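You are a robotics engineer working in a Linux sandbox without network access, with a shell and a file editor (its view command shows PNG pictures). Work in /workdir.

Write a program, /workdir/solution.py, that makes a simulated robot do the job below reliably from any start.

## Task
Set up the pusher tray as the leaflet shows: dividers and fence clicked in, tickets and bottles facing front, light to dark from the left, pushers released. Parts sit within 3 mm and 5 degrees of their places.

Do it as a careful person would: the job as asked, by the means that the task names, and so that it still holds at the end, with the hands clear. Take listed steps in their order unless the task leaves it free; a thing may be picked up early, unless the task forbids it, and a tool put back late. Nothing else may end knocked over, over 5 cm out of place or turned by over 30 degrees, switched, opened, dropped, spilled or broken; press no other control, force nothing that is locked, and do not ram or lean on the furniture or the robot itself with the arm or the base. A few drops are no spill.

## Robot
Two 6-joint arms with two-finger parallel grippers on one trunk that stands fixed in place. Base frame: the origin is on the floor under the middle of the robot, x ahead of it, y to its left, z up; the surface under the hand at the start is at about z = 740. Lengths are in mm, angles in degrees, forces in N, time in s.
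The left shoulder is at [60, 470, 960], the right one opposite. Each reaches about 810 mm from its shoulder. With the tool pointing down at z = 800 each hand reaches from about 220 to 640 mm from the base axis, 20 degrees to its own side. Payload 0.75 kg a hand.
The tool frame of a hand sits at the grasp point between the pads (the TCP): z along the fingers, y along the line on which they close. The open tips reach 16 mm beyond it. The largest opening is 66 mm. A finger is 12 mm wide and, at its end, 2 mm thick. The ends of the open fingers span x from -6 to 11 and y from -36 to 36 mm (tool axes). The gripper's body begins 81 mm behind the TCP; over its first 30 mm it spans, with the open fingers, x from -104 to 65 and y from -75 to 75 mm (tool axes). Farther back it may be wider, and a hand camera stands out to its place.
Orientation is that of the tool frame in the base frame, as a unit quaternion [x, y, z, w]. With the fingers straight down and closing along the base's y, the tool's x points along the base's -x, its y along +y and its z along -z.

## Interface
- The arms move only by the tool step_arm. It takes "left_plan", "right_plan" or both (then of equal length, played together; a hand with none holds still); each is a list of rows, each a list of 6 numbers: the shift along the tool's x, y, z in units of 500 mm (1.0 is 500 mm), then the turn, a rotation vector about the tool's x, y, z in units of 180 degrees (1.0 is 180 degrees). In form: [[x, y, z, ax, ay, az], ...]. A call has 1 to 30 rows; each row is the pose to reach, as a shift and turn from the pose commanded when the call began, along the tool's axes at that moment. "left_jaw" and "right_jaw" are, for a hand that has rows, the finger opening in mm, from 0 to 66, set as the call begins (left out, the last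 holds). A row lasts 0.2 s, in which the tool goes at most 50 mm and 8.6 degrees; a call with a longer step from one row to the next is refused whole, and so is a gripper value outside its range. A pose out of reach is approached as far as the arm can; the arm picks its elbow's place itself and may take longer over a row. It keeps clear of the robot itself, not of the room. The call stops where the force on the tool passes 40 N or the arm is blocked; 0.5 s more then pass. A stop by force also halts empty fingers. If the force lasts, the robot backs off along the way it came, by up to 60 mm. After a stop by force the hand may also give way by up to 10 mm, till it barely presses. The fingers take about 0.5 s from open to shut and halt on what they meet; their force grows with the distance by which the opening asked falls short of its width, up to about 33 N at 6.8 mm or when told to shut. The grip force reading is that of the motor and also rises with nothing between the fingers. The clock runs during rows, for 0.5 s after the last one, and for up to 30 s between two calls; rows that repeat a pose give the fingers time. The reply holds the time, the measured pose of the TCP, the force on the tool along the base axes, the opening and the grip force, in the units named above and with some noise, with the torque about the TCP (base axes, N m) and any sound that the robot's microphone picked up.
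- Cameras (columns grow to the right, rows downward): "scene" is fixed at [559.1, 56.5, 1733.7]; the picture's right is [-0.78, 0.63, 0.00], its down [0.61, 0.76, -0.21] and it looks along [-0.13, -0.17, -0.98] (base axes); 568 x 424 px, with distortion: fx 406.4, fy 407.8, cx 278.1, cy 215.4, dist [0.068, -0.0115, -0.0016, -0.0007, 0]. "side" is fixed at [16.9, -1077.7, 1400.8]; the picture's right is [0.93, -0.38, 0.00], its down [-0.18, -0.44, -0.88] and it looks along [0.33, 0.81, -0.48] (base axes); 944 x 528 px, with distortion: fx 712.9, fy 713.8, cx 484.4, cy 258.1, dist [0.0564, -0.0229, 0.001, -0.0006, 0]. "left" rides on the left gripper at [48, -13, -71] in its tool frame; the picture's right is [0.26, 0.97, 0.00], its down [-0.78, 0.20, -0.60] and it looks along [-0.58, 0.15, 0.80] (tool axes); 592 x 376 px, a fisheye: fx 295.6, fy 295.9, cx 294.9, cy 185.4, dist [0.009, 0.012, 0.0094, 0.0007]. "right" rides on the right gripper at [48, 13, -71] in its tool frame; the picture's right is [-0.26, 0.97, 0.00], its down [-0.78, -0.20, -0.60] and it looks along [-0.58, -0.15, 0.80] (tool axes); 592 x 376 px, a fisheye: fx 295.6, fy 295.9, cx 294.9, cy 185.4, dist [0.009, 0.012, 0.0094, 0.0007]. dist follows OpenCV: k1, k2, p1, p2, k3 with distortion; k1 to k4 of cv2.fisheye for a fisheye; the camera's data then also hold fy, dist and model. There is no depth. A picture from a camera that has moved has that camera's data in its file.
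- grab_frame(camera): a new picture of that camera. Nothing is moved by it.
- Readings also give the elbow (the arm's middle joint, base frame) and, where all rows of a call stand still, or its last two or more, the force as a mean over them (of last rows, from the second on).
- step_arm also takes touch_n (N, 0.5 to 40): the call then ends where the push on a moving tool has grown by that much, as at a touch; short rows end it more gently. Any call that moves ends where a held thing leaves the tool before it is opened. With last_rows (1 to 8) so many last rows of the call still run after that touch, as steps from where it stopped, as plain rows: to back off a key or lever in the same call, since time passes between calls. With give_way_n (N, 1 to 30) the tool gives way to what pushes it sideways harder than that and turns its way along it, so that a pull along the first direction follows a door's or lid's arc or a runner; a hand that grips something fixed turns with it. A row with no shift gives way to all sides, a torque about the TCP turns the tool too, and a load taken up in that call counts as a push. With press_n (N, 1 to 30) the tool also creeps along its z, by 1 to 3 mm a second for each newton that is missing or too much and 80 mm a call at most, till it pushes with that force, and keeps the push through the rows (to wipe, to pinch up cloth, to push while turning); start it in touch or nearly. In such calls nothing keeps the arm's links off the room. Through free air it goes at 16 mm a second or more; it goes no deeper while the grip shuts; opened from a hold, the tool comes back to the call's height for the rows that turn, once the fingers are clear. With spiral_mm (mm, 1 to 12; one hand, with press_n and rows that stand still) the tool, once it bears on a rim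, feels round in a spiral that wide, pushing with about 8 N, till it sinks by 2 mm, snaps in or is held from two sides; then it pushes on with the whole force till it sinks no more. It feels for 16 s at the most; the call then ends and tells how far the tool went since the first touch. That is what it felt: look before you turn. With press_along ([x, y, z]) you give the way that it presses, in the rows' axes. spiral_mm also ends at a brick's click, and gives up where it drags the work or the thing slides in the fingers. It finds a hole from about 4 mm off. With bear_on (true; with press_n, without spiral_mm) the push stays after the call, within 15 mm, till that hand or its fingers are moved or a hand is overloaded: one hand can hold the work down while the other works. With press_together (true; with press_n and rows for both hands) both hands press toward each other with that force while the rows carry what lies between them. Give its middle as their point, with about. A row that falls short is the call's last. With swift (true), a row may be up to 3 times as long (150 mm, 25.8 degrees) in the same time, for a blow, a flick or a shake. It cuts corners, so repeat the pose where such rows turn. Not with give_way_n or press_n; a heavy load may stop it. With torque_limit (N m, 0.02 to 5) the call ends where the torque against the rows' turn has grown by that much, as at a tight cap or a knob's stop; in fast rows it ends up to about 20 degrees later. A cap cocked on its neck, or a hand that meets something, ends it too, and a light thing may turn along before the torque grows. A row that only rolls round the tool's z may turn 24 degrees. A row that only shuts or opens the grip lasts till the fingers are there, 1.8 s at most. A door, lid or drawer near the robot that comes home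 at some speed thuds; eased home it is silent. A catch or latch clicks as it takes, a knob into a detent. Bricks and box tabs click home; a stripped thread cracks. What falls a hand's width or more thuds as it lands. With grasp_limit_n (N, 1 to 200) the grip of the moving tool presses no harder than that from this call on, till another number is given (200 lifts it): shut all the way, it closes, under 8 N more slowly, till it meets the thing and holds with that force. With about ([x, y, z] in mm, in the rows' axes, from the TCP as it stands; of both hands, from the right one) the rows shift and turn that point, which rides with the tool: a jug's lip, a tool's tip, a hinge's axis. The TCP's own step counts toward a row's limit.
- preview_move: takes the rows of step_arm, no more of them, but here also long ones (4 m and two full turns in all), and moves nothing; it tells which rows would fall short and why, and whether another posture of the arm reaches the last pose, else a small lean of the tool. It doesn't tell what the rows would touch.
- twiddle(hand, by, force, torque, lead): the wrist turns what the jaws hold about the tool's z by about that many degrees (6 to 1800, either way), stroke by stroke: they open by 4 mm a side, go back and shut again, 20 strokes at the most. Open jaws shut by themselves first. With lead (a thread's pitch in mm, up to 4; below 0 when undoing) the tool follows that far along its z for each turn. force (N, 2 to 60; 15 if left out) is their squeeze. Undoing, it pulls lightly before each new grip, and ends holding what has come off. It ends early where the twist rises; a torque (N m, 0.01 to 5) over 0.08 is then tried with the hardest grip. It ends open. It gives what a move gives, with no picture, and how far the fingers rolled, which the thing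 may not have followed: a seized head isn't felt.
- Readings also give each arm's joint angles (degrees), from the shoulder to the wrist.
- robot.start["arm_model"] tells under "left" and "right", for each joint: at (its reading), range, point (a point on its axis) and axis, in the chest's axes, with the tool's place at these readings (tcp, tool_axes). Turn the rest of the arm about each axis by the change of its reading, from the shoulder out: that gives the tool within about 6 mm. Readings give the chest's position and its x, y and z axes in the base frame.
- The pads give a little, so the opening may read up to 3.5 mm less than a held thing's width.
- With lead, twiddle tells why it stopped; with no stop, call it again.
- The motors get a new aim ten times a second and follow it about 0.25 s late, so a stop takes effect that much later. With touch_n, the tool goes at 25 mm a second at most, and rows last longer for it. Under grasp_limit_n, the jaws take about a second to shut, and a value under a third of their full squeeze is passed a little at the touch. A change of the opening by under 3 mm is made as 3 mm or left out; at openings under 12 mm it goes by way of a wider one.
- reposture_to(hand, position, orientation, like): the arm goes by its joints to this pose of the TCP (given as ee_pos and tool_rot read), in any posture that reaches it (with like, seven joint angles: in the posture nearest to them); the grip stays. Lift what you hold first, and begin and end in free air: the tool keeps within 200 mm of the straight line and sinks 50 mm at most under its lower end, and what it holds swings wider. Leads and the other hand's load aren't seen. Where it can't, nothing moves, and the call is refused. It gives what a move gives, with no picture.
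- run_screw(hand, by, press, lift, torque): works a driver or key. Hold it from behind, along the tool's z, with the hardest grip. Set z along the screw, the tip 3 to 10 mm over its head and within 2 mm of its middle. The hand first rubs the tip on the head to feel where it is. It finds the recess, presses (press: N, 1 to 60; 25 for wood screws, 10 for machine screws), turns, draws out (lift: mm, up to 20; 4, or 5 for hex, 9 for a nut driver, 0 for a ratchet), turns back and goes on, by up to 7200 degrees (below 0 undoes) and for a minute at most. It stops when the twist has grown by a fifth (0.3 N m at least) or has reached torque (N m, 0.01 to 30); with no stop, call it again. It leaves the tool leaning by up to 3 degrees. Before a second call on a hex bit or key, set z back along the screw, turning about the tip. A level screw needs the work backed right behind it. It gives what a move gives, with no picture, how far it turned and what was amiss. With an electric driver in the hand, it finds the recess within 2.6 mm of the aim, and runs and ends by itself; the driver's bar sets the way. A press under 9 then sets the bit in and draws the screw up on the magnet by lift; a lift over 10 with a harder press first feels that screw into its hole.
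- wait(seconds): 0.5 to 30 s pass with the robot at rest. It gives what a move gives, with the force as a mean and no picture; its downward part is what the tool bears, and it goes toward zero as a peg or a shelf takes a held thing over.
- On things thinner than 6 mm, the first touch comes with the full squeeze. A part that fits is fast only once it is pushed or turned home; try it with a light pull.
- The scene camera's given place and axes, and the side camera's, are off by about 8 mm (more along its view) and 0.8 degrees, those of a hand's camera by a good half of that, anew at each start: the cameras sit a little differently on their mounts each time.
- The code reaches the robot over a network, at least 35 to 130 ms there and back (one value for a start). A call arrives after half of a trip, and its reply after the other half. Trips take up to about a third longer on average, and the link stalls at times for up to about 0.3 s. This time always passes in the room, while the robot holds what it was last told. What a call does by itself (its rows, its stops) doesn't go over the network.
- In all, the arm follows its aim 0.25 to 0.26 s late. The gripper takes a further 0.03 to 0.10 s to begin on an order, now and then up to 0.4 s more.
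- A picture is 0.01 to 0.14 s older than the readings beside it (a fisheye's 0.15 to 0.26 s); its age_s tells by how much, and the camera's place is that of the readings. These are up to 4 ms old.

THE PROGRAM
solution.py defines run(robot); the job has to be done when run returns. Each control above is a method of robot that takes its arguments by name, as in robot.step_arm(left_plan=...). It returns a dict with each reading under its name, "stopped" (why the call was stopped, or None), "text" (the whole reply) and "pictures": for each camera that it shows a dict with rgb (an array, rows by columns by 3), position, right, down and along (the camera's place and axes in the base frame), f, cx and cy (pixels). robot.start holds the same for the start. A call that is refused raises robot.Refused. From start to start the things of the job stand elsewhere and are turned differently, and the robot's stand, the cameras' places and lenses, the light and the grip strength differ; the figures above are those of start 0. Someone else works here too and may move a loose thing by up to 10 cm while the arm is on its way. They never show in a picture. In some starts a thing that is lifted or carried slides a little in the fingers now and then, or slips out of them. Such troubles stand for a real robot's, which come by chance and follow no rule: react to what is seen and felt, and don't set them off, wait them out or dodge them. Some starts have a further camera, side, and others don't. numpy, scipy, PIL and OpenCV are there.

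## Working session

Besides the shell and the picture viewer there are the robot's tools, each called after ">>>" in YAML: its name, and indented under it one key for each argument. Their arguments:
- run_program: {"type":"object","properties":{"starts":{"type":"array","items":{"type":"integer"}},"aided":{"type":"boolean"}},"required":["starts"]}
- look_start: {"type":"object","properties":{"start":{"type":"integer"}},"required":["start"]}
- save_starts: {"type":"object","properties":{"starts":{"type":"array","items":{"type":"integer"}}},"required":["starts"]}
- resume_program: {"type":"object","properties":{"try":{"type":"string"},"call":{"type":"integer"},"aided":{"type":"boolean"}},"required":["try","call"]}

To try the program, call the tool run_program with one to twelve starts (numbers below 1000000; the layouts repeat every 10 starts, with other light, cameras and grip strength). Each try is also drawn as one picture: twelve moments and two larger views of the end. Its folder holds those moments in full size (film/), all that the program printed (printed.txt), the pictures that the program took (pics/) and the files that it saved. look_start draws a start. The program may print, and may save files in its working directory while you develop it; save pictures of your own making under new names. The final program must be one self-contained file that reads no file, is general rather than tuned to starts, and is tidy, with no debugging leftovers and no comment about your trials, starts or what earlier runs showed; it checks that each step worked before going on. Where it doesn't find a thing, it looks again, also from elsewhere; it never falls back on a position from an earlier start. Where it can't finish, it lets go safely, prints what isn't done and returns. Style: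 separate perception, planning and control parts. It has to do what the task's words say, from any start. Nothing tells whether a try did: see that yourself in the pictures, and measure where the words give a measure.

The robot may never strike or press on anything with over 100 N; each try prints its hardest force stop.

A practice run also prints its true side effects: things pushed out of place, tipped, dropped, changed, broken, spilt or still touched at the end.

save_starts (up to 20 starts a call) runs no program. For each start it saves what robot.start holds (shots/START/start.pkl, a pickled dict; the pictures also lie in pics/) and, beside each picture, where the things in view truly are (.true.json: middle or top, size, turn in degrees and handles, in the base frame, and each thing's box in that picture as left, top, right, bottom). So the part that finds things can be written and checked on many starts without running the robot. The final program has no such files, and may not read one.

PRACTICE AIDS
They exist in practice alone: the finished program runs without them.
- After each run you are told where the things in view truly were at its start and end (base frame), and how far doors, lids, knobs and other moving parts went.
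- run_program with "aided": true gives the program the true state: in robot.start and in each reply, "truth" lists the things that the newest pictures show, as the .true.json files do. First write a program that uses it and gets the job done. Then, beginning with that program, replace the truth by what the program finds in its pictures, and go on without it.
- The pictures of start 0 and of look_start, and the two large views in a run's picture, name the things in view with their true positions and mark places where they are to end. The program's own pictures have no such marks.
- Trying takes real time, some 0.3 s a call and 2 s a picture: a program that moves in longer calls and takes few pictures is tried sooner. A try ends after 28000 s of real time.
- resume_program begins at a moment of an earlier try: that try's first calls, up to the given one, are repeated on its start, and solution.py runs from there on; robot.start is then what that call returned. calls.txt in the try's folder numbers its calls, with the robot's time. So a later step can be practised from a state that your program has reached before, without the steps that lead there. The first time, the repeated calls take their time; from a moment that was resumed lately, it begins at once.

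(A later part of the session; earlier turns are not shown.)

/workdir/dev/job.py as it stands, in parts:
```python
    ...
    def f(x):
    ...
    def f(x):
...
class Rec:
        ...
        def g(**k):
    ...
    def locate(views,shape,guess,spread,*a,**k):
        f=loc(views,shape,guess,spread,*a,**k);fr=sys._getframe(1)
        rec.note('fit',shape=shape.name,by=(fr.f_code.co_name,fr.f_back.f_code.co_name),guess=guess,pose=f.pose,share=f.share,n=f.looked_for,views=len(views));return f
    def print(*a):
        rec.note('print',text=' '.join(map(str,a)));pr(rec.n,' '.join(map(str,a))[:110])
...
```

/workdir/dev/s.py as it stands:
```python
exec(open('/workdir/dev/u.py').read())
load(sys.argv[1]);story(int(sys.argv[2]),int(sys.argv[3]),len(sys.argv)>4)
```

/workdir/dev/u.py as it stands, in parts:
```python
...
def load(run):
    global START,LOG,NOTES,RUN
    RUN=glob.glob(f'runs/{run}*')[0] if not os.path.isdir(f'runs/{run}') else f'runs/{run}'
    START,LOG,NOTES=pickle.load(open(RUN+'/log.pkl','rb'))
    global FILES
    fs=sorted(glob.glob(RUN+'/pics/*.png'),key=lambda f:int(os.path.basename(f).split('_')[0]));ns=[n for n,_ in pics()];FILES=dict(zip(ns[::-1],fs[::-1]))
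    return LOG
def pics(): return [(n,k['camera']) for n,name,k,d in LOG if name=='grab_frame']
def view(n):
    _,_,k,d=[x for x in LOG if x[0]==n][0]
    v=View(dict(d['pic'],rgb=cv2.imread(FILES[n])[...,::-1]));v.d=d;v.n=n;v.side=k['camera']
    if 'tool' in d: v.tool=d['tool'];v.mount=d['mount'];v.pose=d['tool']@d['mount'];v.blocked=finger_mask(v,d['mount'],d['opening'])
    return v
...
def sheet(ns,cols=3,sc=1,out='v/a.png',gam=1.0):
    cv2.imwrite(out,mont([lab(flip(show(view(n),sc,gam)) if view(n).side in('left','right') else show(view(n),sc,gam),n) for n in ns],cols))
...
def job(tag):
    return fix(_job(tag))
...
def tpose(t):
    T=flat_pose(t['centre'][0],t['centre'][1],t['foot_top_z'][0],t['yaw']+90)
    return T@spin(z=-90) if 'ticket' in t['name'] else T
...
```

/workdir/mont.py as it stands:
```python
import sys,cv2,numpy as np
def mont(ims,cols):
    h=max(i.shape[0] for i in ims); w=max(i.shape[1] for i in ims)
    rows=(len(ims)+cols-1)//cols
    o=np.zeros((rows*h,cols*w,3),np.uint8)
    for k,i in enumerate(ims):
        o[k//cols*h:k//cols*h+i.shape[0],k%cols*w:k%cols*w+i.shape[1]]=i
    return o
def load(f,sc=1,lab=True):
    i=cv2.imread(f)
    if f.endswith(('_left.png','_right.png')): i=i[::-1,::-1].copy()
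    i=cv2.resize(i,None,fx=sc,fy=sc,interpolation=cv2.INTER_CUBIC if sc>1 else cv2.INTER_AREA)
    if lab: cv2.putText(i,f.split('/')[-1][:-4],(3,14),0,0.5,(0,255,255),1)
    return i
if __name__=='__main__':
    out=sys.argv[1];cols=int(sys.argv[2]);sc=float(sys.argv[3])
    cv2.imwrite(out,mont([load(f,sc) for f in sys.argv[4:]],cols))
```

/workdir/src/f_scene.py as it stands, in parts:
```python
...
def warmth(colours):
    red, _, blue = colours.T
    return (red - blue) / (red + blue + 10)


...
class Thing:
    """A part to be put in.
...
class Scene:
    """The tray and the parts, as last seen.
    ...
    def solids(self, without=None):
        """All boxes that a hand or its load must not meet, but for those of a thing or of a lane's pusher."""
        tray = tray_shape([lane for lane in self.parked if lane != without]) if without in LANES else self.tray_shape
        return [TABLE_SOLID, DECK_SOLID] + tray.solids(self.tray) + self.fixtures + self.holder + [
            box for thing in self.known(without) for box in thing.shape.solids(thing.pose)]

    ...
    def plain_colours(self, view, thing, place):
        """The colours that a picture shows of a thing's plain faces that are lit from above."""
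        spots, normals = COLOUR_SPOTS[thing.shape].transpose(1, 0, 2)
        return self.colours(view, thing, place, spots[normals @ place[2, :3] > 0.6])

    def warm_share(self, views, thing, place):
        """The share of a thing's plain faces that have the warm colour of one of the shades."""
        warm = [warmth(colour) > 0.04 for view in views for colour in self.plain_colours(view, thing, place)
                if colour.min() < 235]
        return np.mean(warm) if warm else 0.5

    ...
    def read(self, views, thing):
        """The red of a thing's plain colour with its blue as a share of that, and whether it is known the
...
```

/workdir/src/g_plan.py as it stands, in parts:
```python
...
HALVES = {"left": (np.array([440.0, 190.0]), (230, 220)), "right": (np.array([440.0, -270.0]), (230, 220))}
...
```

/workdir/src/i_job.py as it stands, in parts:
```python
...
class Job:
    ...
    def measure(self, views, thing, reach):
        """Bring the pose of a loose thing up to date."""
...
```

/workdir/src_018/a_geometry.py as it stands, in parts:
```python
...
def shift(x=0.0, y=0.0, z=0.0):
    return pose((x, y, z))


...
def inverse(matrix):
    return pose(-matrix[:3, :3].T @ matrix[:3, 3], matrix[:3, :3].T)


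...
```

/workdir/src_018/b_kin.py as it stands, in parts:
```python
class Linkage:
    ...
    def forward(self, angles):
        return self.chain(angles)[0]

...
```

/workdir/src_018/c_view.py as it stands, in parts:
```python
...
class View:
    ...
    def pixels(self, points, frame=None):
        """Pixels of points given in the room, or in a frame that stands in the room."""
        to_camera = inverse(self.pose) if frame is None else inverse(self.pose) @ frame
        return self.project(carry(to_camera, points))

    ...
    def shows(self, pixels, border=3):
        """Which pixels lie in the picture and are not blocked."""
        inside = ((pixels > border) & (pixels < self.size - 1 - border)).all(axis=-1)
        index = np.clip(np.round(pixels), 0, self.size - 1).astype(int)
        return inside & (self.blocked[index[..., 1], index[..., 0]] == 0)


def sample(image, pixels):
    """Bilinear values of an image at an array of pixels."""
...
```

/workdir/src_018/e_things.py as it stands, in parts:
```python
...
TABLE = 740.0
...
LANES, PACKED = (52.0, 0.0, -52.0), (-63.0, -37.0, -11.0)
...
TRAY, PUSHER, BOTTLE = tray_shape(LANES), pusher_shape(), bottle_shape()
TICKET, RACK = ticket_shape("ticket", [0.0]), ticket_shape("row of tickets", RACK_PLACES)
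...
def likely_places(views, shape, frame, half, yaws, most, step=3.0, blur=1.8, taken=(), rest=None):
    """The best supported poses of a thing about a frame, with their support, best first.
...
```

```bash
cd /workdir && cat > dev/n20.py <<'X'
exec(open('/workdir/dev/u.py').read())
load('021_start116');n0=[x[0] for x in NOTES if x[1]=='check survey'][0]
ns=[n for n,c in pics() if n>n0][:10];print(ns)
sheet(ns[5:9],2,1.0)
j=job('end');S=Scene(j.scene.tray);V=[view(n) for n in ns];W=S.tray@inverse(tpose([t for t in START['truth'] if 'tray' in t['name']][0]))
for t in START['truth']:
    if 'bottle' in t['name']:
        T=W@tpose(t);th=Thing(BOTTLE,T);f=S.measure(V[5:],th,(3,3,1,.5,.5,8),8)
        c=np.concatenate([S.plain_colours(v,th,f.pose) for v in V[5:]])
        print(t['name'][5:10],round(f.share,2),round(S.warm_share(V[5:],th,f.pose),2),np.median(c,0),np.percentile(warmth(c),[10,50,90]))
print([(p[:2,3].round(),round(s,2)) for p,s in likely_places(V[5:],BOTTLE,shift(*HALVES['right'][0],TABLE),HALVES['right'][1],np.arange(-180,0,12),12,taken=S.solids()[1:])])
X
python3 dev/n20.py; cat src/c_view.py | sed -n 1,140p
```

```text
[55, 57, 59, 61, 63, 66, 68, 70, 72, 74]
ivory 0.79 0.73 [210.32 207.09 181.55] [-0.    0.06  0.07]
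ivory 0.76 0.47 [222.56 233.54 209.78] [-0.    0.04  0.06]
ivory 0.74 0.56 [214.43 221.76 198.67] [0.02 0.04 0.07]
tan f 0.76 1.0 [191.13 161.16 110.12] [0.22 0.26 0.3 ]
tan f 0.74 1.0 [195.39 163.07 111.88] [0.24 0.25 0.27]
tan f 0.73 1.0 [199.17 171.18 116.3 ] [0.22 0.26 0.27]
cocoa 0.56 0.92 [112.36  89.35  68.65] [0.17 0.21 0.28]
cocoa 0.7 0.85 [117.91  96.28  75.51] [-0.04  0.2   0.24]
cocoa 0.76 1.0 [112.94  88.94  64.65] [0.17 0.25 0.29]
[(array([ 509., -381.]), 0.64), (array([ 437., -231.]), 0.59), (array([ 569., -330.]), 0.57), (array([ 524., -231.]), 0.54), (array([ 275., -333.]), 0.54), (array([ 419., -405.]), 0.51), (array([ 353., -297.]), 0.47), (array([ 341., -219.]), 0.44), (array([ 293., -414.]), 0.4), (array([ 590., -336.]), 0.19), (array([ 617., -141.]), 0.18), (array([ 599., -180.]), 0.16)]


# ======================================================================================
# Perception: cameras and fitting of edge models
# ======================================================================================

BLOOM = 0.25    # pixels by which bright areas spill over their edges


class View:
    """One picture with its lens model; `blocked` marks the pixels that the fingers and their load hide."""

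    def __init__(self, picture):
        self.rgb = np.ascontiguousarray(picture["rgb"][..., :3], np.uint8)
        self.size = np.array(self.rgb.shape[1::-1])
        self.focal = np.array([picture["f"], picture.get("fy", picture["f"])])
        self.centre = np.array([picture["cx"], picture["cy"]])
        self.dist = np.r_[picture.get("dist", []), np.zeros(5)][:5]
        self.fisheye = picture.get("model") == "fisheye"
        left, _, right = np.linalg.svd(np.c_[picture["right"], picture["down"], picture["along"]])
        self.stated = pose(picture["position"], left @ right)
        self.pose = self.stated
        self.blocked = np.zeros(self.rgb.shape[:2], np.uint8)
        self.smooth = cv2.GaussianBlur(self.rgb.astype(np.float32), (0, 0), 0.7)
        red, green, blue = self.smooth.transpose(2, 0, 1)
        self.images = {"grey": (red + green + blue) / 3, "pale": red.copy(), "warm": red - blue,
                       "red": np.maximum(red - 2 * green + blue, 15), "warm or pale": np.dstack([red - blue, 0.4 * red])}

    def project(self, points):
        """Pixels of points given in the camera's frame."""
        k = self.dist
        if self.fisheye:
            radius = np.hypot(points[..., 0], points[..., 1]) + 1e-9
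            angle = np.arctan2(radius, points[..., 2])
            a2 = np.minimum(angle * angle, 2.5)
            bent = angle * (1 + a2 * (k[0] + a2 * (k[1] + a2 * (k[2] + a2 * k[3]))))
            return points[..., :2] * (bent / radius)[..., None] * self.focal + self.centre
        depth = np.maximum(points[..., 2], 1.0)
        x, y = points[..., 0] / depth, points[..., 1] / depth
        r2 = np.minimum(x * x + y * y, 2.0)
        gain = 1 + r2 * (k[0] + r2 * (k[1] + r2 * k[4]))
        bent = np.stack([x * gain + 2 * k[2] * x * y + k[3] * (r2 + 2 * x * x),
                         y * gain + k[2] * (r2 + 2 * y * y) + 2 * k[3] * x * y], axis=-1)
        return bent * self.focal + self.centre

    def rays(self, pixels):
        """Directions in the room along which the given pixels look."""
        wanted = (np.asarray(pixels, float) - self.centre) / self.focal
        flat = wanted.copy()
        for _ in range(10):
            radius = np.linalg.norm(flat, axis=-1, keepdims=True) + 1e-9
            if self.fisheye:
                rays = np.concatenate([flat * np.sin(radius) / radius, np.cos(radius)], axis=-1)
            else:
                rays = unit(np.concatenate([flat, np.ones_like(radius)], axis=-1))
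            flat += wanted - (self.project(1000 * rays) - self.centre) / self.focal
        return rays @ self.pose[:3, :3].T

    def on_level(self, pixels, height):
        """Points at a given height that the pixels show."""
        rays = self.rays(pixels)
        return self.pose[:3, 3] + rays * (height - self.pose[2, 3]) / np.minimum(rays[..., 2:], -1e-3)

    def pixels(self, points, frame=None):
        """Pixels of points given in the room, or in a frame that stands in the room."""
        to_camera = inverse(self.pose) if frame is None else inverse(self.pose) @ frame
        return self.project(carry(to_camera, points))

    def cover(self, bodies, margin=3):
        """The pixels of convex bodies, given by their corners in the camera's frame, with a margin."""
        mask = np.zeros(self.rgb.shape[:2], np.uint8)
        parts = np.linspace(0, 1, 17)[:, None]
        for corners in bodies:
            middle = unit(unit(corners).mean(axis=0))
            across = np.linalg.svd(middle[None])[2][1:]
            flat = (corners @ across.T / np.maximum(corners @ middle, 1.0)[:, None]).astype(np.float32)
            ring = corners[cv2.convexHull(flat, returnPoints=False)[:, 0]]
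            outline = np.concatenate([a + parts * (b - a) for a, b in zip(ring, np.roll(ring, -1, axis=0))])
            cv2.fillPoly(mask, [np.round(self.project(outline)).astype(np.int32)], 1)
        return cv2.dilate(mask, cv2.getStructuringElement(cv2.MORPH_ELLIPSE, (2 * margin + 1,) * 2))

    def hide(self, boxes):
        """Mark what lies behind boxes (frame, low corner, high corner) as blocked."""
        self.blocked = self.blocked | self.cover([carry(inverse(self.pose) @ frame, box_corners(low, high))
                                                  for frame, low, high in boxes], 5)

    def without(self, known):
        """A copy in which the edges of known things (shape, pose) are blocked, so that they speak for nothing else."""
        other, parts = copy.copy(self), np.linspace(0, 1, 9)[:, None]
        other.blocked = self.blocked.copy()
        for shape, place in known:
            for start, end, _, _ in (edge for edges in shape.layers for edge in edges.listed):
                line = self.pixels(np.array(start) + parts * np.subtract(end, start), place)
                cv2.polylines(other.blocked, [np.round(line).astype(np.int32)], False, 1, 3)
        return other

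    def shows(self, pixels, border=3):
        """Which pixels lie in the picture and are not blocked."""
        inside = ((pixels > border) & (pixels < self.size - 1 - border)).all(axis=-1)
        index = np.clip(np.round(pixels), 0, self.size - 1).astype(int)
        return inside & (self.blocked[index[..., 1], index[..., 0]] == 0)


def sample(image, pixels):
    """Bilinear values of an image at an array of pixels."""
    flat = np.asarray(pixels, np.float32).reshape(-1, 2)
    width = 512
    padded = np.zeros((-(-max(len(flat), 1) // width) * width, 2), np.float32)
    padded[:len(flat)] = flat
    values = cv2.remap(image, padded.reshape(-1, width, 2), None, cv2.INTER_LINEAR,
                       borderMode=cv2.BORDER_REPLICATE)
    values = values.reshape((-1,) + image.shape[2:])[:len(flat)]
    return values.reshape(pixels.shape[:-1] + image.shape[2:])


class Edges:
    """Points along the straight edges of a thing, in the thing's own frame, as one kind of image shows them.

    An edge is (start, end, bright, faces): `bright` points to its brighter side, and `faces` holds
    the normal of a face that has to be in view, and optionally of one that has to be turned away.
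    `boxes` are parts of the thing that can hide the edges.
    """

    def __init__(self, image, edges, spacing=4.0, boxes=()):
        self.image, self.listed = image, edges
        self.boxes = [(np.eye(4), np.array(low, float), np.array(high, float)) for low, high in boxes]
        rows = []
        for start, end, bright, faces in edges:
            start, end = np.array(start, float), np.array(end, float)
            count = max(1, int(round(norm(end - start) / spacing)))
            seen, unseen = (list(faces) + [(0, 0, 0)] * 2)[:2]
            for part in (np.arange(count) + 0.5) / count:
                rows.append(np.r_[start + part * (end - start), unit(end - start), bright, seen, unseen])
        self.rows = np.array(rows)

    points = property(lambda self: self.rows[:, 0:3])
    along = property(lambda self: self.rows[:, 3:6])
    bright = property(lambda self: self.rows[:, 6:9])

    def facing(self, eye):
```

View /workdir/v/a.png

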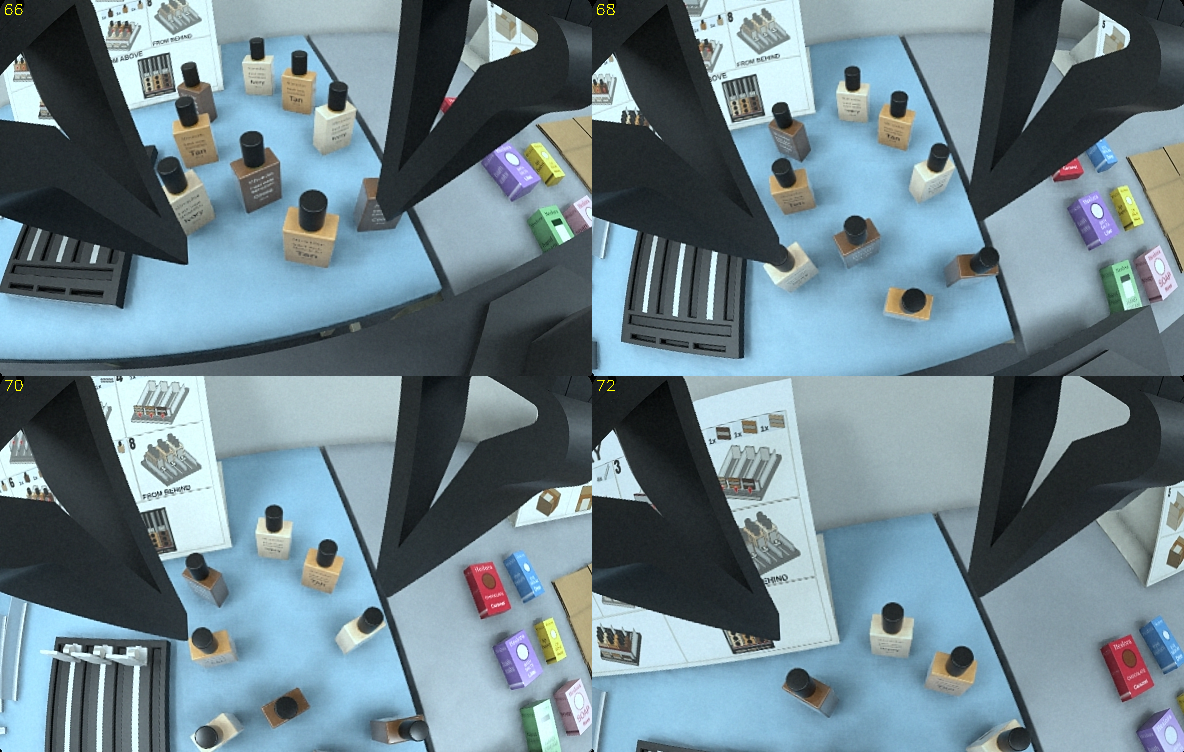

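```bash
cd /workdir && sed -n 140,330p src/c_view.py
```

```text
    def facing(self, eye):
        """Which points show as an edge from the given place."""
        sight = unit(eye - self.points)
        seen, unseen = self.rows[:, 9:12], self.rows[:, 12:15]
        toward, away = (sight * seen).sum(axis=1), (sight * unseen).sum(axis=1)
        return np.where(unseen.any(axis=1), (toward > 0) & (away < 0), (toward > 0.04) | ~seen.any(axis=1))


def box_outline(low, high, sign=1.0, skip=()):
    """The edges that can form the outline of a box; sign 1 for a box darker than what lies behind."""
    corners = np.array([low, high], float)
    edges = []
    for axis in range(3):
        a, b = (axis + 1) % 3, (axis + 2) % 3
        for i in (0, 1):
            for j in (0, 1):
                start, first, second = corners[0].copy(), np.zeros(3), np.zeros(3)
                start[a], start[b] = corners[i, a], corners[j, b]
                end = start.copy()
                end[axis] = corners[1, axis]
                first[a], second[b] = 2 * i - 1, 2 * j - 1
                for seen, unseen in ((first, second), (second, first)):
                    if not any((seen == s).all() or (unseen == s).all() for s in np.array(skip).reshape(-1, 3)):
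                        edges.append((start, end, sign * (first + second), (seen, unseen)))
    return edges


def top_outline(low, high, height):
    """The edges of a level rectangle that is brighter than what lies round it."""
    (x0, y0), (x1, y1) = low, high
    ring = np.array([(x0, y0, height), (x1, y0, height), (x1, y1, height), (x0, y1, height)], float)
    return [(a, b, unit(np.cross((0, 0, 1), b - a)), [(0, 0, 1)]) for a, b in zip(ring, np.roll(ring, -1, axis=0))]


def cylinder_outline(radius, bottom, top, sides=20):
    """The edges that can form the outline of a dark upright cylinder."""
    def outward(angle):
        return turn((0, 0, angle))[:, 0]

    edges, up, half = [], np.array([0.0, 0.0, 1.0]), 180.0 / sides
    for angle in np.arange(sides) * 2 * half:
        out = outward(angle)
        middle, aside = radius * out, np.cross(up, out)
        for sense in (1, -1):
            edges.append((middle + (bottom + 2) * up, middle + (top - 2) * up, out,
                          [outward(angle + sense * half), outward(angle - sense * half)]))
        for faces in ([up, out], [out, up]):
            edges.append((middle + top * up - aside, middle + top * up + aside, out + up, faces))
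        edges.append((middle + bottom * up - aside, middle + bottom * up + aside, out - up, [out]))
    return edges


def hidden_by(boxes, eye, points):
    """Which points lie behind one of the boxes (frame, low corner, high corner)."""
    hidden = np.zeros(len(points), bool)
    for frame, low, high in boxes:
        back = inverse(frame)
        origin = carry(back, eye)
        way = carry(back, points) - origin
        way[np.abs(way) < 1e-9] = 1e-9
        first, second = (low - origin) / way, (high - origin) / way
        enter, leave = np.minimum(first, second).max(axis=1), np.maximum(first, second).min(axis=1)
        hidden |= (enter < leave) & (leave > 0) & (enter < 1 - 4 / np.linalg.norm(way, axis=1))
    return hidden


def edge_pixels(view, edges, placed, boxes=()):
    """Indices, pixels and bright-side normals of the edge points in view; `placed` maps to the camera."""
    eye = inverse(placed)[:3, 3]
    pixels = view.project(carry(placed, edges.points))
    index = np.flatnonzero(edges.facing(eye) & view.shows(pixels))
    index = index[~hidden_by(edges.boxes + list(boxes), eye, edges.points[index])]
    pixels, points = pixels[index], edges.points[index]
    along = view.project(carry(placed, points + 0.1 * edges.along[index])) - pixels
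    normals = unit(along[:, ::-1] * [-1, 1])
    aside = view.project(carry(placed, points + 0.1 * edges.bright[index])) - pixels
    return index, pixels, normals * np.sign((aside * normals).sum(axis=1))[:, None]


def find_steps(image, pixels, normals, reach):
    """Offset along each normal to the best rise of any of the image's layers within reach, and its steepness."""
    offsets = np.arange(-reach - 0.5, reach + 0.6, 0.5)
    profile = sample(image, pixels[:, None] + normals[:, None] * offsets[None, :, None])
    slope = np.atleast_3d(profile[:, 2:] - profile[:, :-2]).max(axis=2)
    peaks = (slope[:, 1:-1] >= slope[:, :-2]) & (slope[:, 1:-1] >= slope[:, 2:])
    liking = np.sqrt(np.maximum(slope[:, 1:-1], 0)) * peaks * (1 - 0.4 * (offsets[2:-2] / reach) ** 2)
    best, row = liking.argmax(axis=1) + 1, np.arange(len(pixels))
    before, top, after = slope[row, best - 1], slope[row, best], slope[row, best + 1]
    between = np.clip(0.5 * (before - after) / np.minimum(before - 2 * top + after, -1e-6), -1, 1)
    return offsets[best + 1] + 0.5 * between + BLOOM, np.where(liking.max(axis=1) > 0, top, 0.0)


class Fit:
    """Result of an edge fit: parameters, what the picture tells of them, and the share of points found."""

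    def __init__(self, x, information, found, looked_for):
        self.x, self.information, self.found, self.looked_for = x, information, found, looked_for
        self.share = found / max(looked_for, 1)


def fit_edges(parts, spread, x=None, reaches=(12, 8, 5, 3, 2, 2), least_step=4.0):
    """Fit parameters so that edge models lie on the edges in pictures.

    A part is (view, edges, place, boxes); place(x) maps the edges' frame to the camera's.
    `spread` holds the standard deviations of the parameters about zero, or their covariance.
    """
    spread = np.asarray(spread, float)
    prior = np.linalg.inv(spread) if spread.ndim == 2 else np.diag(spread ** -2.0)
    x = np.zeros(len(prior)) if x is None else np.array(x, float)
    information, found, looked_for = 0 * prior, 0, 0
    for reach in reaches:
        matches, looked_for = [], 0
        for view, edges, place, boxes in parts:
            index, pixels, normals = edge_pixels(view, edges, place(x), boxes)
            looked_for += len(index)
            if len(index):
                offset, steepness = find_steps(view.images[edges.image], pixels, normals, reach)
                good = steepness > least_step
                matches.append((view, place, edges.points[index[good]], normals[good],
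                                (pixels + normals * offset[:, None])[good]))
        if sum(len(match[2]) for match in matches) < 6:
            return Fit(x, 0 * prior, 0, looked_for)

        def misses(values):
            return np.concatenate([((view.project(carry(place(values), points)) - targets) * normals).sum(axis=1)
                                   for view, place, points, normals, targets in matches])

        miss, slopes = jacobian(misses, x)
        noise = 0.5 + 0.25 * reach
        step = np.zeros(len(x))
        for _ in range(4):
            weight = 1 / (1 + ((miss + slopes @ step) / (0.2 * reach)) ** 2) ** 2 / noise ** 2
            information = slopes.T @ (slopes * weight[:, None])
            step = -np.linalg.solve(information + prior, slopes.T @ (miss * weight) + prior @ x)
        x = x + step
        found = int((np.abs(miss + slopes @ step) < 0.8).sum())
    return Fit(x, information, found, looked_for)


def soft_slopes(view, image, blur):
    """Direction of the slope of an image at each pixel, faded where the slope is weak or hidden."""
    soft = cv2.GaussianBlur(np.atleast_3d(view.images[image])[..., 0], (0, 0), blur)
    slopes = np.dstack([cv2.Sobel(soft, cv2.CV_32F, 1, 0), cv2.Sobel(soft, cv2.CV_32F, 0, 1)]) / 8
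    slopes /= np.linalg.norm(slopes, axis=2, keepdims=True) + 6.0 / blur
    slopes[view.blocked > 0] = 0
    return slopes


def sweep(view, shape, rest, frame, half, yaws, step, blur):
    """How well a picture supports a thing at each place of a grid in a frame's x-y plane, for each yaw.

    `rest` is its pose over such a place. Gives the grid's coordinates, the summed support and the
    number of edge points in view.
    """
    xs, ys = (np.arange(-int(size / step), int(size / step) + 1) * step for size in half)
    pad = int(np.linalg.norm(carry(rest, shape.skin)[:, :2], axis=1).max() / step) + 3
    wide = np.stack(np.meshgrid(*(np.arange(-pad, len(v) + pad) * step + v[0] for v in (xs, ys)), indexing="ij"), -1)
    to_camera = inverse(view.pose) @ frame
    eye = inverse(to_camera)[:3, 3]
    support, count = np.zeros((2, len(yaws), len(xs), len(ys)), np.float32)
    for edges in shape.layers:
        slopes = soft_slopes(view, edges.image, blur)
        rows = Edges(edges.image, edges.listed, shape.coarse).rows.reshape(-1, 5, 3) @ rest[:3, :3].T
        rows[:, 0] += rest[:3, 3]
        levels = np.round(rows[:, 0, 2])
        for level in np.unique(levels):
            points = np.dstack([wide, np.full(wide.shape[:2], level)])
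            pixels = view.project(carry(to_camera, points))
            slope = sample(slopes, pixels)
            # The image's slope as a direction in the frame, square to the line of sight.
            rise = np.stack([((view.project(carry(to_camera, points + axis)) - pixels) * slope).sum(axis=-1)
                             for axis in np.eye(3)], axis=-1)
            rise = (unit(rise) * np.linalg.norm(slope, axis=-1, keepdims=True)).astype(np.float32)
            sight = unit(eye - points).astype(np.float32)
            twist, shown = np.cross(sight, rise), view.shows(pixels)
            for k, yaw in enumerate(yaws):
                chosen = rows[levels == level] @ turn((0, 0, yaw)).T
                for point, along, bright, seen, unseen in chosen.astype(np.float32):
                    i, j = pad + np.round(point[:2] / step).astype(int)
                    window = np.s_[i:i + len(xs), j:j + len(ys)]
                    valid = shown[window] & (np.abs(sight[window] @ along) < 0.97)
                    if seen.any():
                        valid &= sight[window] @ seen > 0.04
                    if unseen.any():
                        valid &= sight[window] @ unseen < -0.02
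                    agreement = (twist[window] @ along) * np.sign(sight[window] @ np.cross(bright, along))
                    agreement /= np.sqrt(np.maximum(1 - (sight[window] @ along) ** 2, 0.05))
                    support[k] += valid * agreement * np.abs(agreement)
                    count[k] += valid
    return xs, ys, support, count
```

```bash
cd /workdir && cat > dev/n21.py <<'X'
exec(open('/workdir/dev/u.py').read())
R=[]
for r in sorted(sum((glob.glob(f'runs/{p}_*') for p in sys.argv[1:]),[])):
    load(os.path.basename(r));n0=[x[0] for x in NOTES if x[1]=='check survey'][0];j=job('survey');S=Scene(j.scene.tray);W=S.tray@inverse(tpose([t for t in START['truth'] if 'tray' in t['name']][0])) if 'truth' in START else None
    cal=[view(n) for n,c in pics() if n<n0 and c!='scene'];out={}
    for h in j.hands:
        vs=[v for v in cal if v.side==h.side][-3:];D=[];Wh=[]
        for v in vs:
            v.pose=h.links.forward(v.d['angles'])@h.mount;T=locate([v],TRAY,S.tray,(3,3,3,1,1,1)).pose
            for L,pts in ((D,[(x,l+s*12,18) for x in range(-55,56,10) for l in LANES for s in (1,-1)]),(Wh,[(x,l,18) for x in range(-55,56,10) for l in LANES])):
                p=v.pixels(np.array(pts,float),T);L.append(sample(v.smooth,p)[v.shows(p)])
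        out[h.side]=(np.median(np.concatenate(D),0),np.median(np.concatenate(Wh),0))
    V=[view(n) for n,c in pics() if n>n0][:10];iv={}
    try: things=job('divider 4').scene.things
    except Exception:
        things=[]
        for t in START['truth']:
            if 'bottle' in t['name']: th=Thing(BOTTLE,W@tpose(t));th.shade=t['name'].split()[1];things.append(th)
    for shape,vs in ((BOTTLE,V[5:]),(TICKET,V[:5])):
        c=[S.plain_colours(v,t,t.pose) for t in things if t.shape is shape and t.shade=='ivory' for v in vs];iv[shape.name]=np.median(np.concatenate(c),0) if c else np.ones(3)
    R.append((r[5:],out,iv))
    d,w=out['right'];f=lambda c:(c/c[1])[[0,2]]
    print(r[5:],'dark',d.round(),f(d),'white',w.round(),f(w),'ivory',iv['bottle'].round(),'warmth raw %.3f by dark %.3f by white %.3f'%tuple(warmth(iv['bottle']/g*g.mean()) for g in (np.ones(3),d,w)),'| left',f(out['left'][0]))
pickle.dump(R,open('v/casts.pkl','wb'))
X
timeout 570 python3 dev/n21.py 018 020 021
```

```text
018_start60 dark [70. 69. 67.] [1.02 0.97] white [198. 199. 193.] [0.99 0.97] ivory [228. 215. 184.] warmth raw 0.104 by dark 0.082 by white 0.090 | left [1.12 0.9 ]
018_start61 dark [90. 84. 78.] [1.08 0.93] white [247. 236. 223.] [1.05 0.95] ivory [246. 211. 170.] warmth raw 0.180 by dark 0.110 by white 0.131 | left [1.12 0.92]
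018_start62 dark [69. 65. 62.] [1.05 0.95] white [184. 180. 174.] [1.02 0.96] ivory [248. 223. 185.] warmth raw 0.143 by dark 0.093 by white 0.115 | left [1.08 0.97]
018_start63 dark [95. 89. 83.] [1.07 0.94] white [254. 253. 247.] [1.   0.98] ivory [245. 210. 168.] warmth raw 0.182 by dark 0.117 by white 0.170 | left [0.98 0.96]
018_start65 dark [89. 85. 80.] [1.05 0.94] white [249. 245. 233.] [1.02 0.95] ivory [245. 225. 189.] warmth raw 0.127 by dark 0.075 by white 0.096 | left [1.06 0.94]
018_start66 dark [80. 75. 71.] [1.06 0.95] white [221. 213. 204.] [1.04 0.96] ivory [242. 215. 176.] warmth raw 0.154 by dark 0.100 by white 0.115 | left [1.05 0.94]
018_start67 dark [71. 70. 69.] [1.01 0.98] white [188. 190. 185.] [0.99 0.98] ivory [235. 226. 197.] warmth raw 0.086 by dark 0.072 by white 0.078 | left [1.04 0.98]
018_start69 dark [68. 64. 61.] [1.06 0.95] white [186. 181. 172.] [1.03 0.95] ivory [244. 218. 180.] warmth raw 0.148 by dark 0.095 by white 0.110 | left [1.06 0.96]
018_start70 dark [60. 53. 49.] [1.13 0.92] white [152. 139. 129.] [1.09 0.93] ivory [235. 191. 154.] warmth raw 0.204 by dark 0.108 by white 0.126 | left [1.08 0.94]
018_start72 dark [66. 63. 59.] [1.06 0.95] white [179. 171. 164.] [1.04 0.96] ivory [227. 196. 160.] warmth raw 0.168 by dark 0.115 by white 0.127 | left [1.08 0.93]
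018_start74 dark [66. 60. 56.] [1.09 0.93] white [178. 168. 158.] [1.06 0.94] ivory [241. 203. 166.] warmth raw 0.180 by dark 0.104 by white 0.123 | left [1.09 0.93]
018_start78 dark [69. 64. 61.] [1.07 0.95] white [183. 176. 166.] [1.04 0.95] ivory [247. 220. 182.] warmth raw 0.149 by dark 0.090 by white 0.103 | left [1.02 0.97]
020_start100 dark [68. 62. 57.] [1.1  0.92] white [165. 155. 142.] [1.06 0.91] ivory [245. 205. 165.] warmth raw 0.190 by dark 0.101 by white 0.118 | left [1.05 0.93]
020_start101 dark [98. 93. 88.] [1.06 0.95] white [254. 251. 250.] [1.01 1.  ] ivory [241. 204. 164.] warmth raw 0.184 by dark 0.132 by white 0.176 | left [1.04 0.94]
020_start102 dark [67. 63. 59.] [1.05 0.93] white [178. 173. 163.] [1.03 0.94] ivory [228. 203. 164.] warmth raw 0.159 by dark 0.098 by white 0.117 | left [1.08 0.93]
020_start103 dark [80. 76. 72.] [1.06 0.95] white [223. 220. 212.] [1.01 0.96] ivory [216. 188. 153.] warmth raw 0.168 by dark 0.119 by white 0.145 | left [1.06 0.95]
020_start104 dark [77. 74. 71.] [1.04 0.96] white [222. 219. 212.] [1.01 0.97] ivory [213. 183. 149.] warmth raw 0.170 by dark 0.131 by white 0.148 | left [1.09 0.93]
020_start105 dark [77. 72. 67.] [1.07 0.93] white [188. 181. 169.] [1.04 0.93] ivory [255. 247. 206.] warmth raw 0.104 by dark 0.035 by white 0.051 | left [1.1  0.94]
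020_start106 dark [87. 85. 82.] [1.02 0.96] white [244. 246. 238.] [1.   0.97] ivory [244. 218. 179.] warmth raw 0.148 by dark 0.116 by white 0.135 | left [1.08 0.93]
020_start107 dark [104.  98.  93.] [1.06 0.95] white [254. 254. 254.] [1. 1.] ivory [254. 241. 197.] warmth raw 0.124 by dark 0.068 by white 0.123 | left [1.04 0.95]
020_start108 dark [67. 64. 61.] [1.04 0.95] white [185. 181. 175.] [1.02 0.96] ivory [229. 198. 163.] warmth raw 0.165 by dark 0.121 by white 0.137 | left [1.01 0.99]
020_start109 dark [80. 79. 75.] [1.02 0.96] white [214. 215. 206.] [1.   0.96] ivory [240. 224. 190.] warmth raw 0.115 by dark 0.085 by white 0.097 | left [1.06 0.94]
021_start110 dark [78. 75. 71.] [1.05 0.95] white [221. 214. 206.] [1.03 0.96] ivory [254. 231. 191.] warmth raw 0.139 by dark 0.093 by white 0.105 | left [1.03 0.96]
021_start111 dark [87. 82. 77.] [1.07 0.94] white [244. 240. 231.] [1.02 0.96] ivory [225. 190. 151.] warmth raw 0.192 by dark 0.133 by white 0.167 | left [1.06 0.95]
021_start113 dark [68. 62. 58.] [1.09 0.94] white [167. 159. 149.] [1.05 0.93] ivory [234. 203. 164.] warmth raw 0.171 by dark 0.099 by white 0.115 | left [1.   0.99]
021_start114 dark [81. 78. 75.] [1.04 0.97] white [231. 228. 223.] [1.01 0.98] ivory [222. 193. 159.] warmth raw 0.161 by dark 0.128 by white 0.144 | left [1.11 0.93]
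021_start115 dark [80. 78. 75.] [1.03 0.97] white [230. 229. 221.] [1.01 0.97] ivory [231. 210. 178.] warmth raw 0.129 by dark 0.100 by white 0.109 | left [1.1  0.94]
021_start116 dark [68. 77. 79.] [0.89 1.04] white [197. 224. 234.] [0.88 1.04] ivory [215. 220. 197.] warmth raw 0.043 by dark 0.117 by white 0.125 | left [1.02 0.95]
021_start117 dark [84. 81. 77.] [1.04 0.96] white [240. 236. 228.] [1.01 0.96] ivory [247. 228. 191.] warmth raw 0.125 by dark 0.084 by white 0.100 | left [1.06 0.94]
021_start118 dark [81. 74. 70.] [1.08 0.93] white [213. 202. 191.] [1.05 0.94] ivory [253. 222. 182.] warmth raw 0.159 by dark 0.088 by white 0.108 | left [1.06 0.95]
```

>>> save_starts:
  starts: [5000,5001,5002,5003,5004,5005,5006,5007,5008,5009,5010,5011,5012,5013,5014,5015,5016,5017,5018,5019]

```text
shots/5000: start.pkl, pics/000_scene.true.json, pics/000_right.true.json, pics/000_left.true.json, pics/000_side.true.json
shots/5001: start.pkl, pics/000_scene.true.json, pics/000_right.true.json, pics/000_left.true.json, pics/000_side.true.json
shots/5002: start.pkl, pics/000_scene.true.json, pics/000_right.true.json, pics/000_left.true.json, pics/000_side.true.json
shots/5003: start.pkl, pics/000_scene.true.json, pics/000_right.true.json, pics/000_left.true.json, pics/000_side.true.json
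shots/5004: start.pkl, pics/000_scene.true.json, pics/000_right.true.json, pics/000_left.true.json, pics/000_side.true.json
shots/5005: start.pkl, pics/000_scene.true.json, pics/000_right.true.json, pics/000_left.true.json, pics/000_side.true.json
shots/5006: start.pkl, pics/000_scene.true.json, pics/000_right.true.json, pics/000_left.true.json, pics/000_side.true.json
shots/5007: start.pkl, pics/000_scene.true.json, pics/000_right.true.json, pics/000_left.true.json, pics/000_side.true.json
shots/5008: start.pkl, pics/000_scene.true.json, pics/000_right.true.json, pics/000_left.true.json, pics/000_side.true.json
shots/5009: start.pkl, pics/000_scene.true.json, pics/000_right.true.json, pics/000_left.true.json, pics/000_side.true.json
shots/5010: start.pkl, pics/000_scene.true.json, pics/000_right.true.json, pics/000_left.true.json, pics/000_side.true.json
shots/5011: start.pkl, pics/000_scene.true.json, pics/000_right.true.json, pics/000_left.true.json, pics/000_side.true.json
shots/5012: start.pkl, pics/000_scene.true.json, pics/000_right.true.json, pics/000_left.true.json, pics/000_side.true.json
shots/5013: start.pkl, pics/000_scene.true.json, pics/000_right.true.json, pics/000_left.true.json, pics/000_side.true.json
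shots/5014: start.pkl, pics/000_scene.true.json, pics/000_right.true.json, pics/000_left.true.json, pics/000_side.true.json
shots/5015: start.pkl, pics/000_scene.true.json, pics/000_right.true.json, pics/000_left.true.json, pics/000_side.true.json
shots/5016: start.pkl, pics/000_scene.true.json, pics/000_right.true.json, pics/000_left.true.json, pics/000_side.true.json
shots/5017: start.pkl, pics/000_scene.true.json, pics/000_right.true.json, pics/000_left.true.json, pics/000_side.true.json
shots/5018: start.pkl, pics/000_scene.true.json, pics/000_right.true.json, pics/000_left.true.json, pics/000_side.true.json
shots/5019: start.pkl, pics/000_scene.true.json, pics/000_right.true.json, pics/000_left.true.json, pics/000_side.true.json
```

```bash
cd /workdir; python3 dev/s.py 021_start110 355 640 | cut -c1-150 | grep -v "^[0-9]*  *tray\|find_again\|look_at_load" | head -90
```

```text
358 PRINT DROP tan bottle [ 373. -175.  835.] in tray [ -31. -104.   95.]
360 PRINT Trouble: made-up slip
373 PRINT find tan bottle (array([ 376., -240.,  764.]), 90, -14)
384 PRINT find cocoa bottle (array([ 398., -331.,  786.]), 0, 31)
386    bottle measure 0.80/102 | d 1.7 -1.3 -0.4 0.1 0.1 1.4 | err 2.5 -3.0 -0.2 0.1 0.1 1.5
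386 PICK right tan bottle -> tan bottle 1 p-0 h-0 328.1 -299.2 740.0
388    bottle measure 1.00/113 | d -0.2 0.7 -0.1 0.2 0.0 0.4 | err 0.8 -1.0 -0.1 0.2 0.0 1.1
391    bottle measure 0.86/223 | d 0.1 0.2 -0.7 0.0 0.2 -0.5 | err 0.9 -0.8 -0.7 0.2 0.2 0.5
412    bottle check_placed 0.68/104 | d 0.7 -0.5 0.3 0.3 -0.1 -0.8 | err -0.2 0.1 0.2 0.4 -0.0 -0.8
412 PICK right cocoa bottle -> cocoa bottle 1 p-0 h-0 399.7 -331.2 739.8
414    bottle measure 0.84/112 | d -1.1 1.5 -0.8 -0.0 -0.1 -1.0 | err 1.3 -1.5 -1.0 0.1 -0.0 0.5
417    bottle measure 0.65/223 | d 0.2 0.0 -0.1 0.1 -0.1 -0.0 | err 1.5 -1.5 -1.0 0.1 -0.2 0.5
422 PRINT DROP cocoa bottle [ 383. -270.  829.] in tray [ -24. -198.   89.]
424 PRINT Trouble: made-up slip
437 PRINT find cocoa bottle (array([ 464., -391.,  787.]), 0, -50)
439    bottle measure 0.73/84 | d 0.3 1.6 -0.3 -0.2 0.1 -0.0 | err 1.9 1.9 0.5 -0.2 0.1 0.8
439 PICK right cocoa bottle -> cocoa bottle 1 p15 h-0 564.6 -178.0 740.0
442    bottle measure 0.97/112 | d 0.9 -0.3 -1.0 0.2 0.1 -0.2 | err 1.6 0.2 -1.0 0.2 0.1 0.4
445    bottle measure 0.96/209 | d 0.3 0.1 -0.6 0.2 0.2 0.3 | err 1.9 0.3 -1.6 0.3 0.3 0.7
466    bottle check_placed 0.60/106 | d 0.4 -1.7 0.1 0.6 0.2 -0.5 | err 0.8 -0.2 0.5 0.7 0.1 -0.4
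466 PICK right ivory bottle -> ivory bottle 2 p10 h-0 480.4 -294.8 740.0
468    bottle measure 0.98/112 | d 0.9 0.2 0.1 0.1 0.0 -0.2 | err 1.2 -0.3 0.1 0.1 0.0 -0.5
471    bottle measure 0.97/224 | d 0.2 0.2 -0.3 0.1 0.1 0.3 | err 1.4 -0.1 -0.2 0.3 0.2 -0.2
476 PRINT DROP ivory bottle [ 451. -216.  801.] in tray [  45. -147.   61.]
478 PRINT Trouble: made-up slip
490 PRINT find ivory bottle (array([ 451., -216.,  788.]), 0, -13)
493    bottle measure 0.82/102 | d 1.1 0.6 -0.3 0.1 -0.0 -0.9 | err 1.5 0.4 1.1 0.1 -0.0 -0.5
493 PICK right ivory bottle -> ivory bottle 2 p5 h10 452.2 -215.8 741.1
495    bottle measure 0.99/113 | d -1.0 -0.6 -1.2 -0.0 -0.0 0.2 | err 0.5 -0.2 -0.1 0.1 -0.0 -0.3
498    bottle measure 0.96/224 | d 0.2 0.3 -0.7 0.0 0.2 0.4 | err 0.7 0.1 -0.8 0.2 0.2 0.1
518    bottle check_placed 0.83/53 | d 1.4 0.0 0.1 0.2 -0.1 -1.0 | err -0.0 -0.3 -0.1 0.4 0.0 -0.0
518 PICK right tan bottle -> tan bottle 2 p10 h-0 604.0 -302.0 740.0
520    bottle measure 1.00/112 | d 1.3 0.2 -0.9 0.2 0.1 0.4 | err 1.7 -0.2 -0.9 0.2 0.1 0.4
523    bottle measure 0.97/224 | d 0.4 0.1 -0.8 0.1 0.2 0.1 | err 2.1 -0.0 -1.7 0.4 0.3 0.5
544    bottle check_placed 0.92/51 | d 0.5 -0.9 0.2 0.6 -0.0 -0.0 | err 0.4 0.1 0.2 0.6 0.0 -0.0
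544 PICK right cocoa bottle -> cocoa bottle 2 p-0 h-0 346.6 -371.8 740.0
546    bottle measure 0.94/113 | d 0.2 -0.3 -0.5 0.1 0.1 1.1 | err 0.8 -1.4 -0.5 0.1 0.1 1.4
549    bottle measure 0.70/223 | d 0.2 -0.0 -0.4 -0.0 0.1 0.1 | err 1.0 -1.4 -0.9 0.1 0.2 1.5
570    bottle check_placed 0.86/57 | d -0.7 -1.2 -0.0 0.4 -0.0 -0.8 | err 0.2 -0.4 0.1 0.4 0.1 -0.7
570 PICK right ivory bottle -> ivory bottle 3 p15 h-0 435.5 -383.5 740.0
572    bottle measure 0.12/112 | d 2.1 -3.3 0.3 0.0 0.1 1.9 | err 
572 PRINT Trouble: the ivory bottle is not where it was
585 PRINT find ivory bottle (array([ 408., -362.,  753.]), 90, -25)
585 PICK right cocoa bottle -> cocoa bottle 3 p10 h-0 465.9 -389.9 740.5
587    bottle measure 0.98/111 | d -0.2 -0.8 -0.3 0.2 0.0 -0.4 | err 1.7 1.2 0.2 0.0 0.1 0.3
590    bottle measure 0.87/221 | d 0.3 0.5 -0.4 0.1 0.1 1.1 | err 2.1 1.7 -0.2 0.1 0.2 1.4
610    bottle check_placed 0.94/48 | d 0.1 0.7 0.2 0.1 -0.1 -0.2 | err -0.2 -0.8 0.6 0.2 -0.0 -0.2
610 PICK right tan bottle -> table p75 h-90 387.8 -195.3 763.7
612    bottle measure 0.65/121 | d 1.7 -0.2 -0.7 0.0 -1.9 -0.2 | err 
615    bottle measure 0.62/238 | d -0.2 -0.9 -0.1 -0.0 0.1 -0.2 | err 
624 PRINT Trouble: the right arm fell short
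627 PRINT Trouble: the right hand is held back
629 PRINT Trouble: the right hand is held back
631 PRINT Trouble: the right hand is held back
633 PRINT Trouble: the right hand is held back
635 PRINT Trouble: the right hand is held back
636 PRINT Trouble: the right hand is held back
637 PRINT Trouble: the right hand is held back
638 PRINT Trouble: the right hand is held back
639 PRINT Trouble: the right hand is held back
640 PRINT Trouble: the right hand is held back
```

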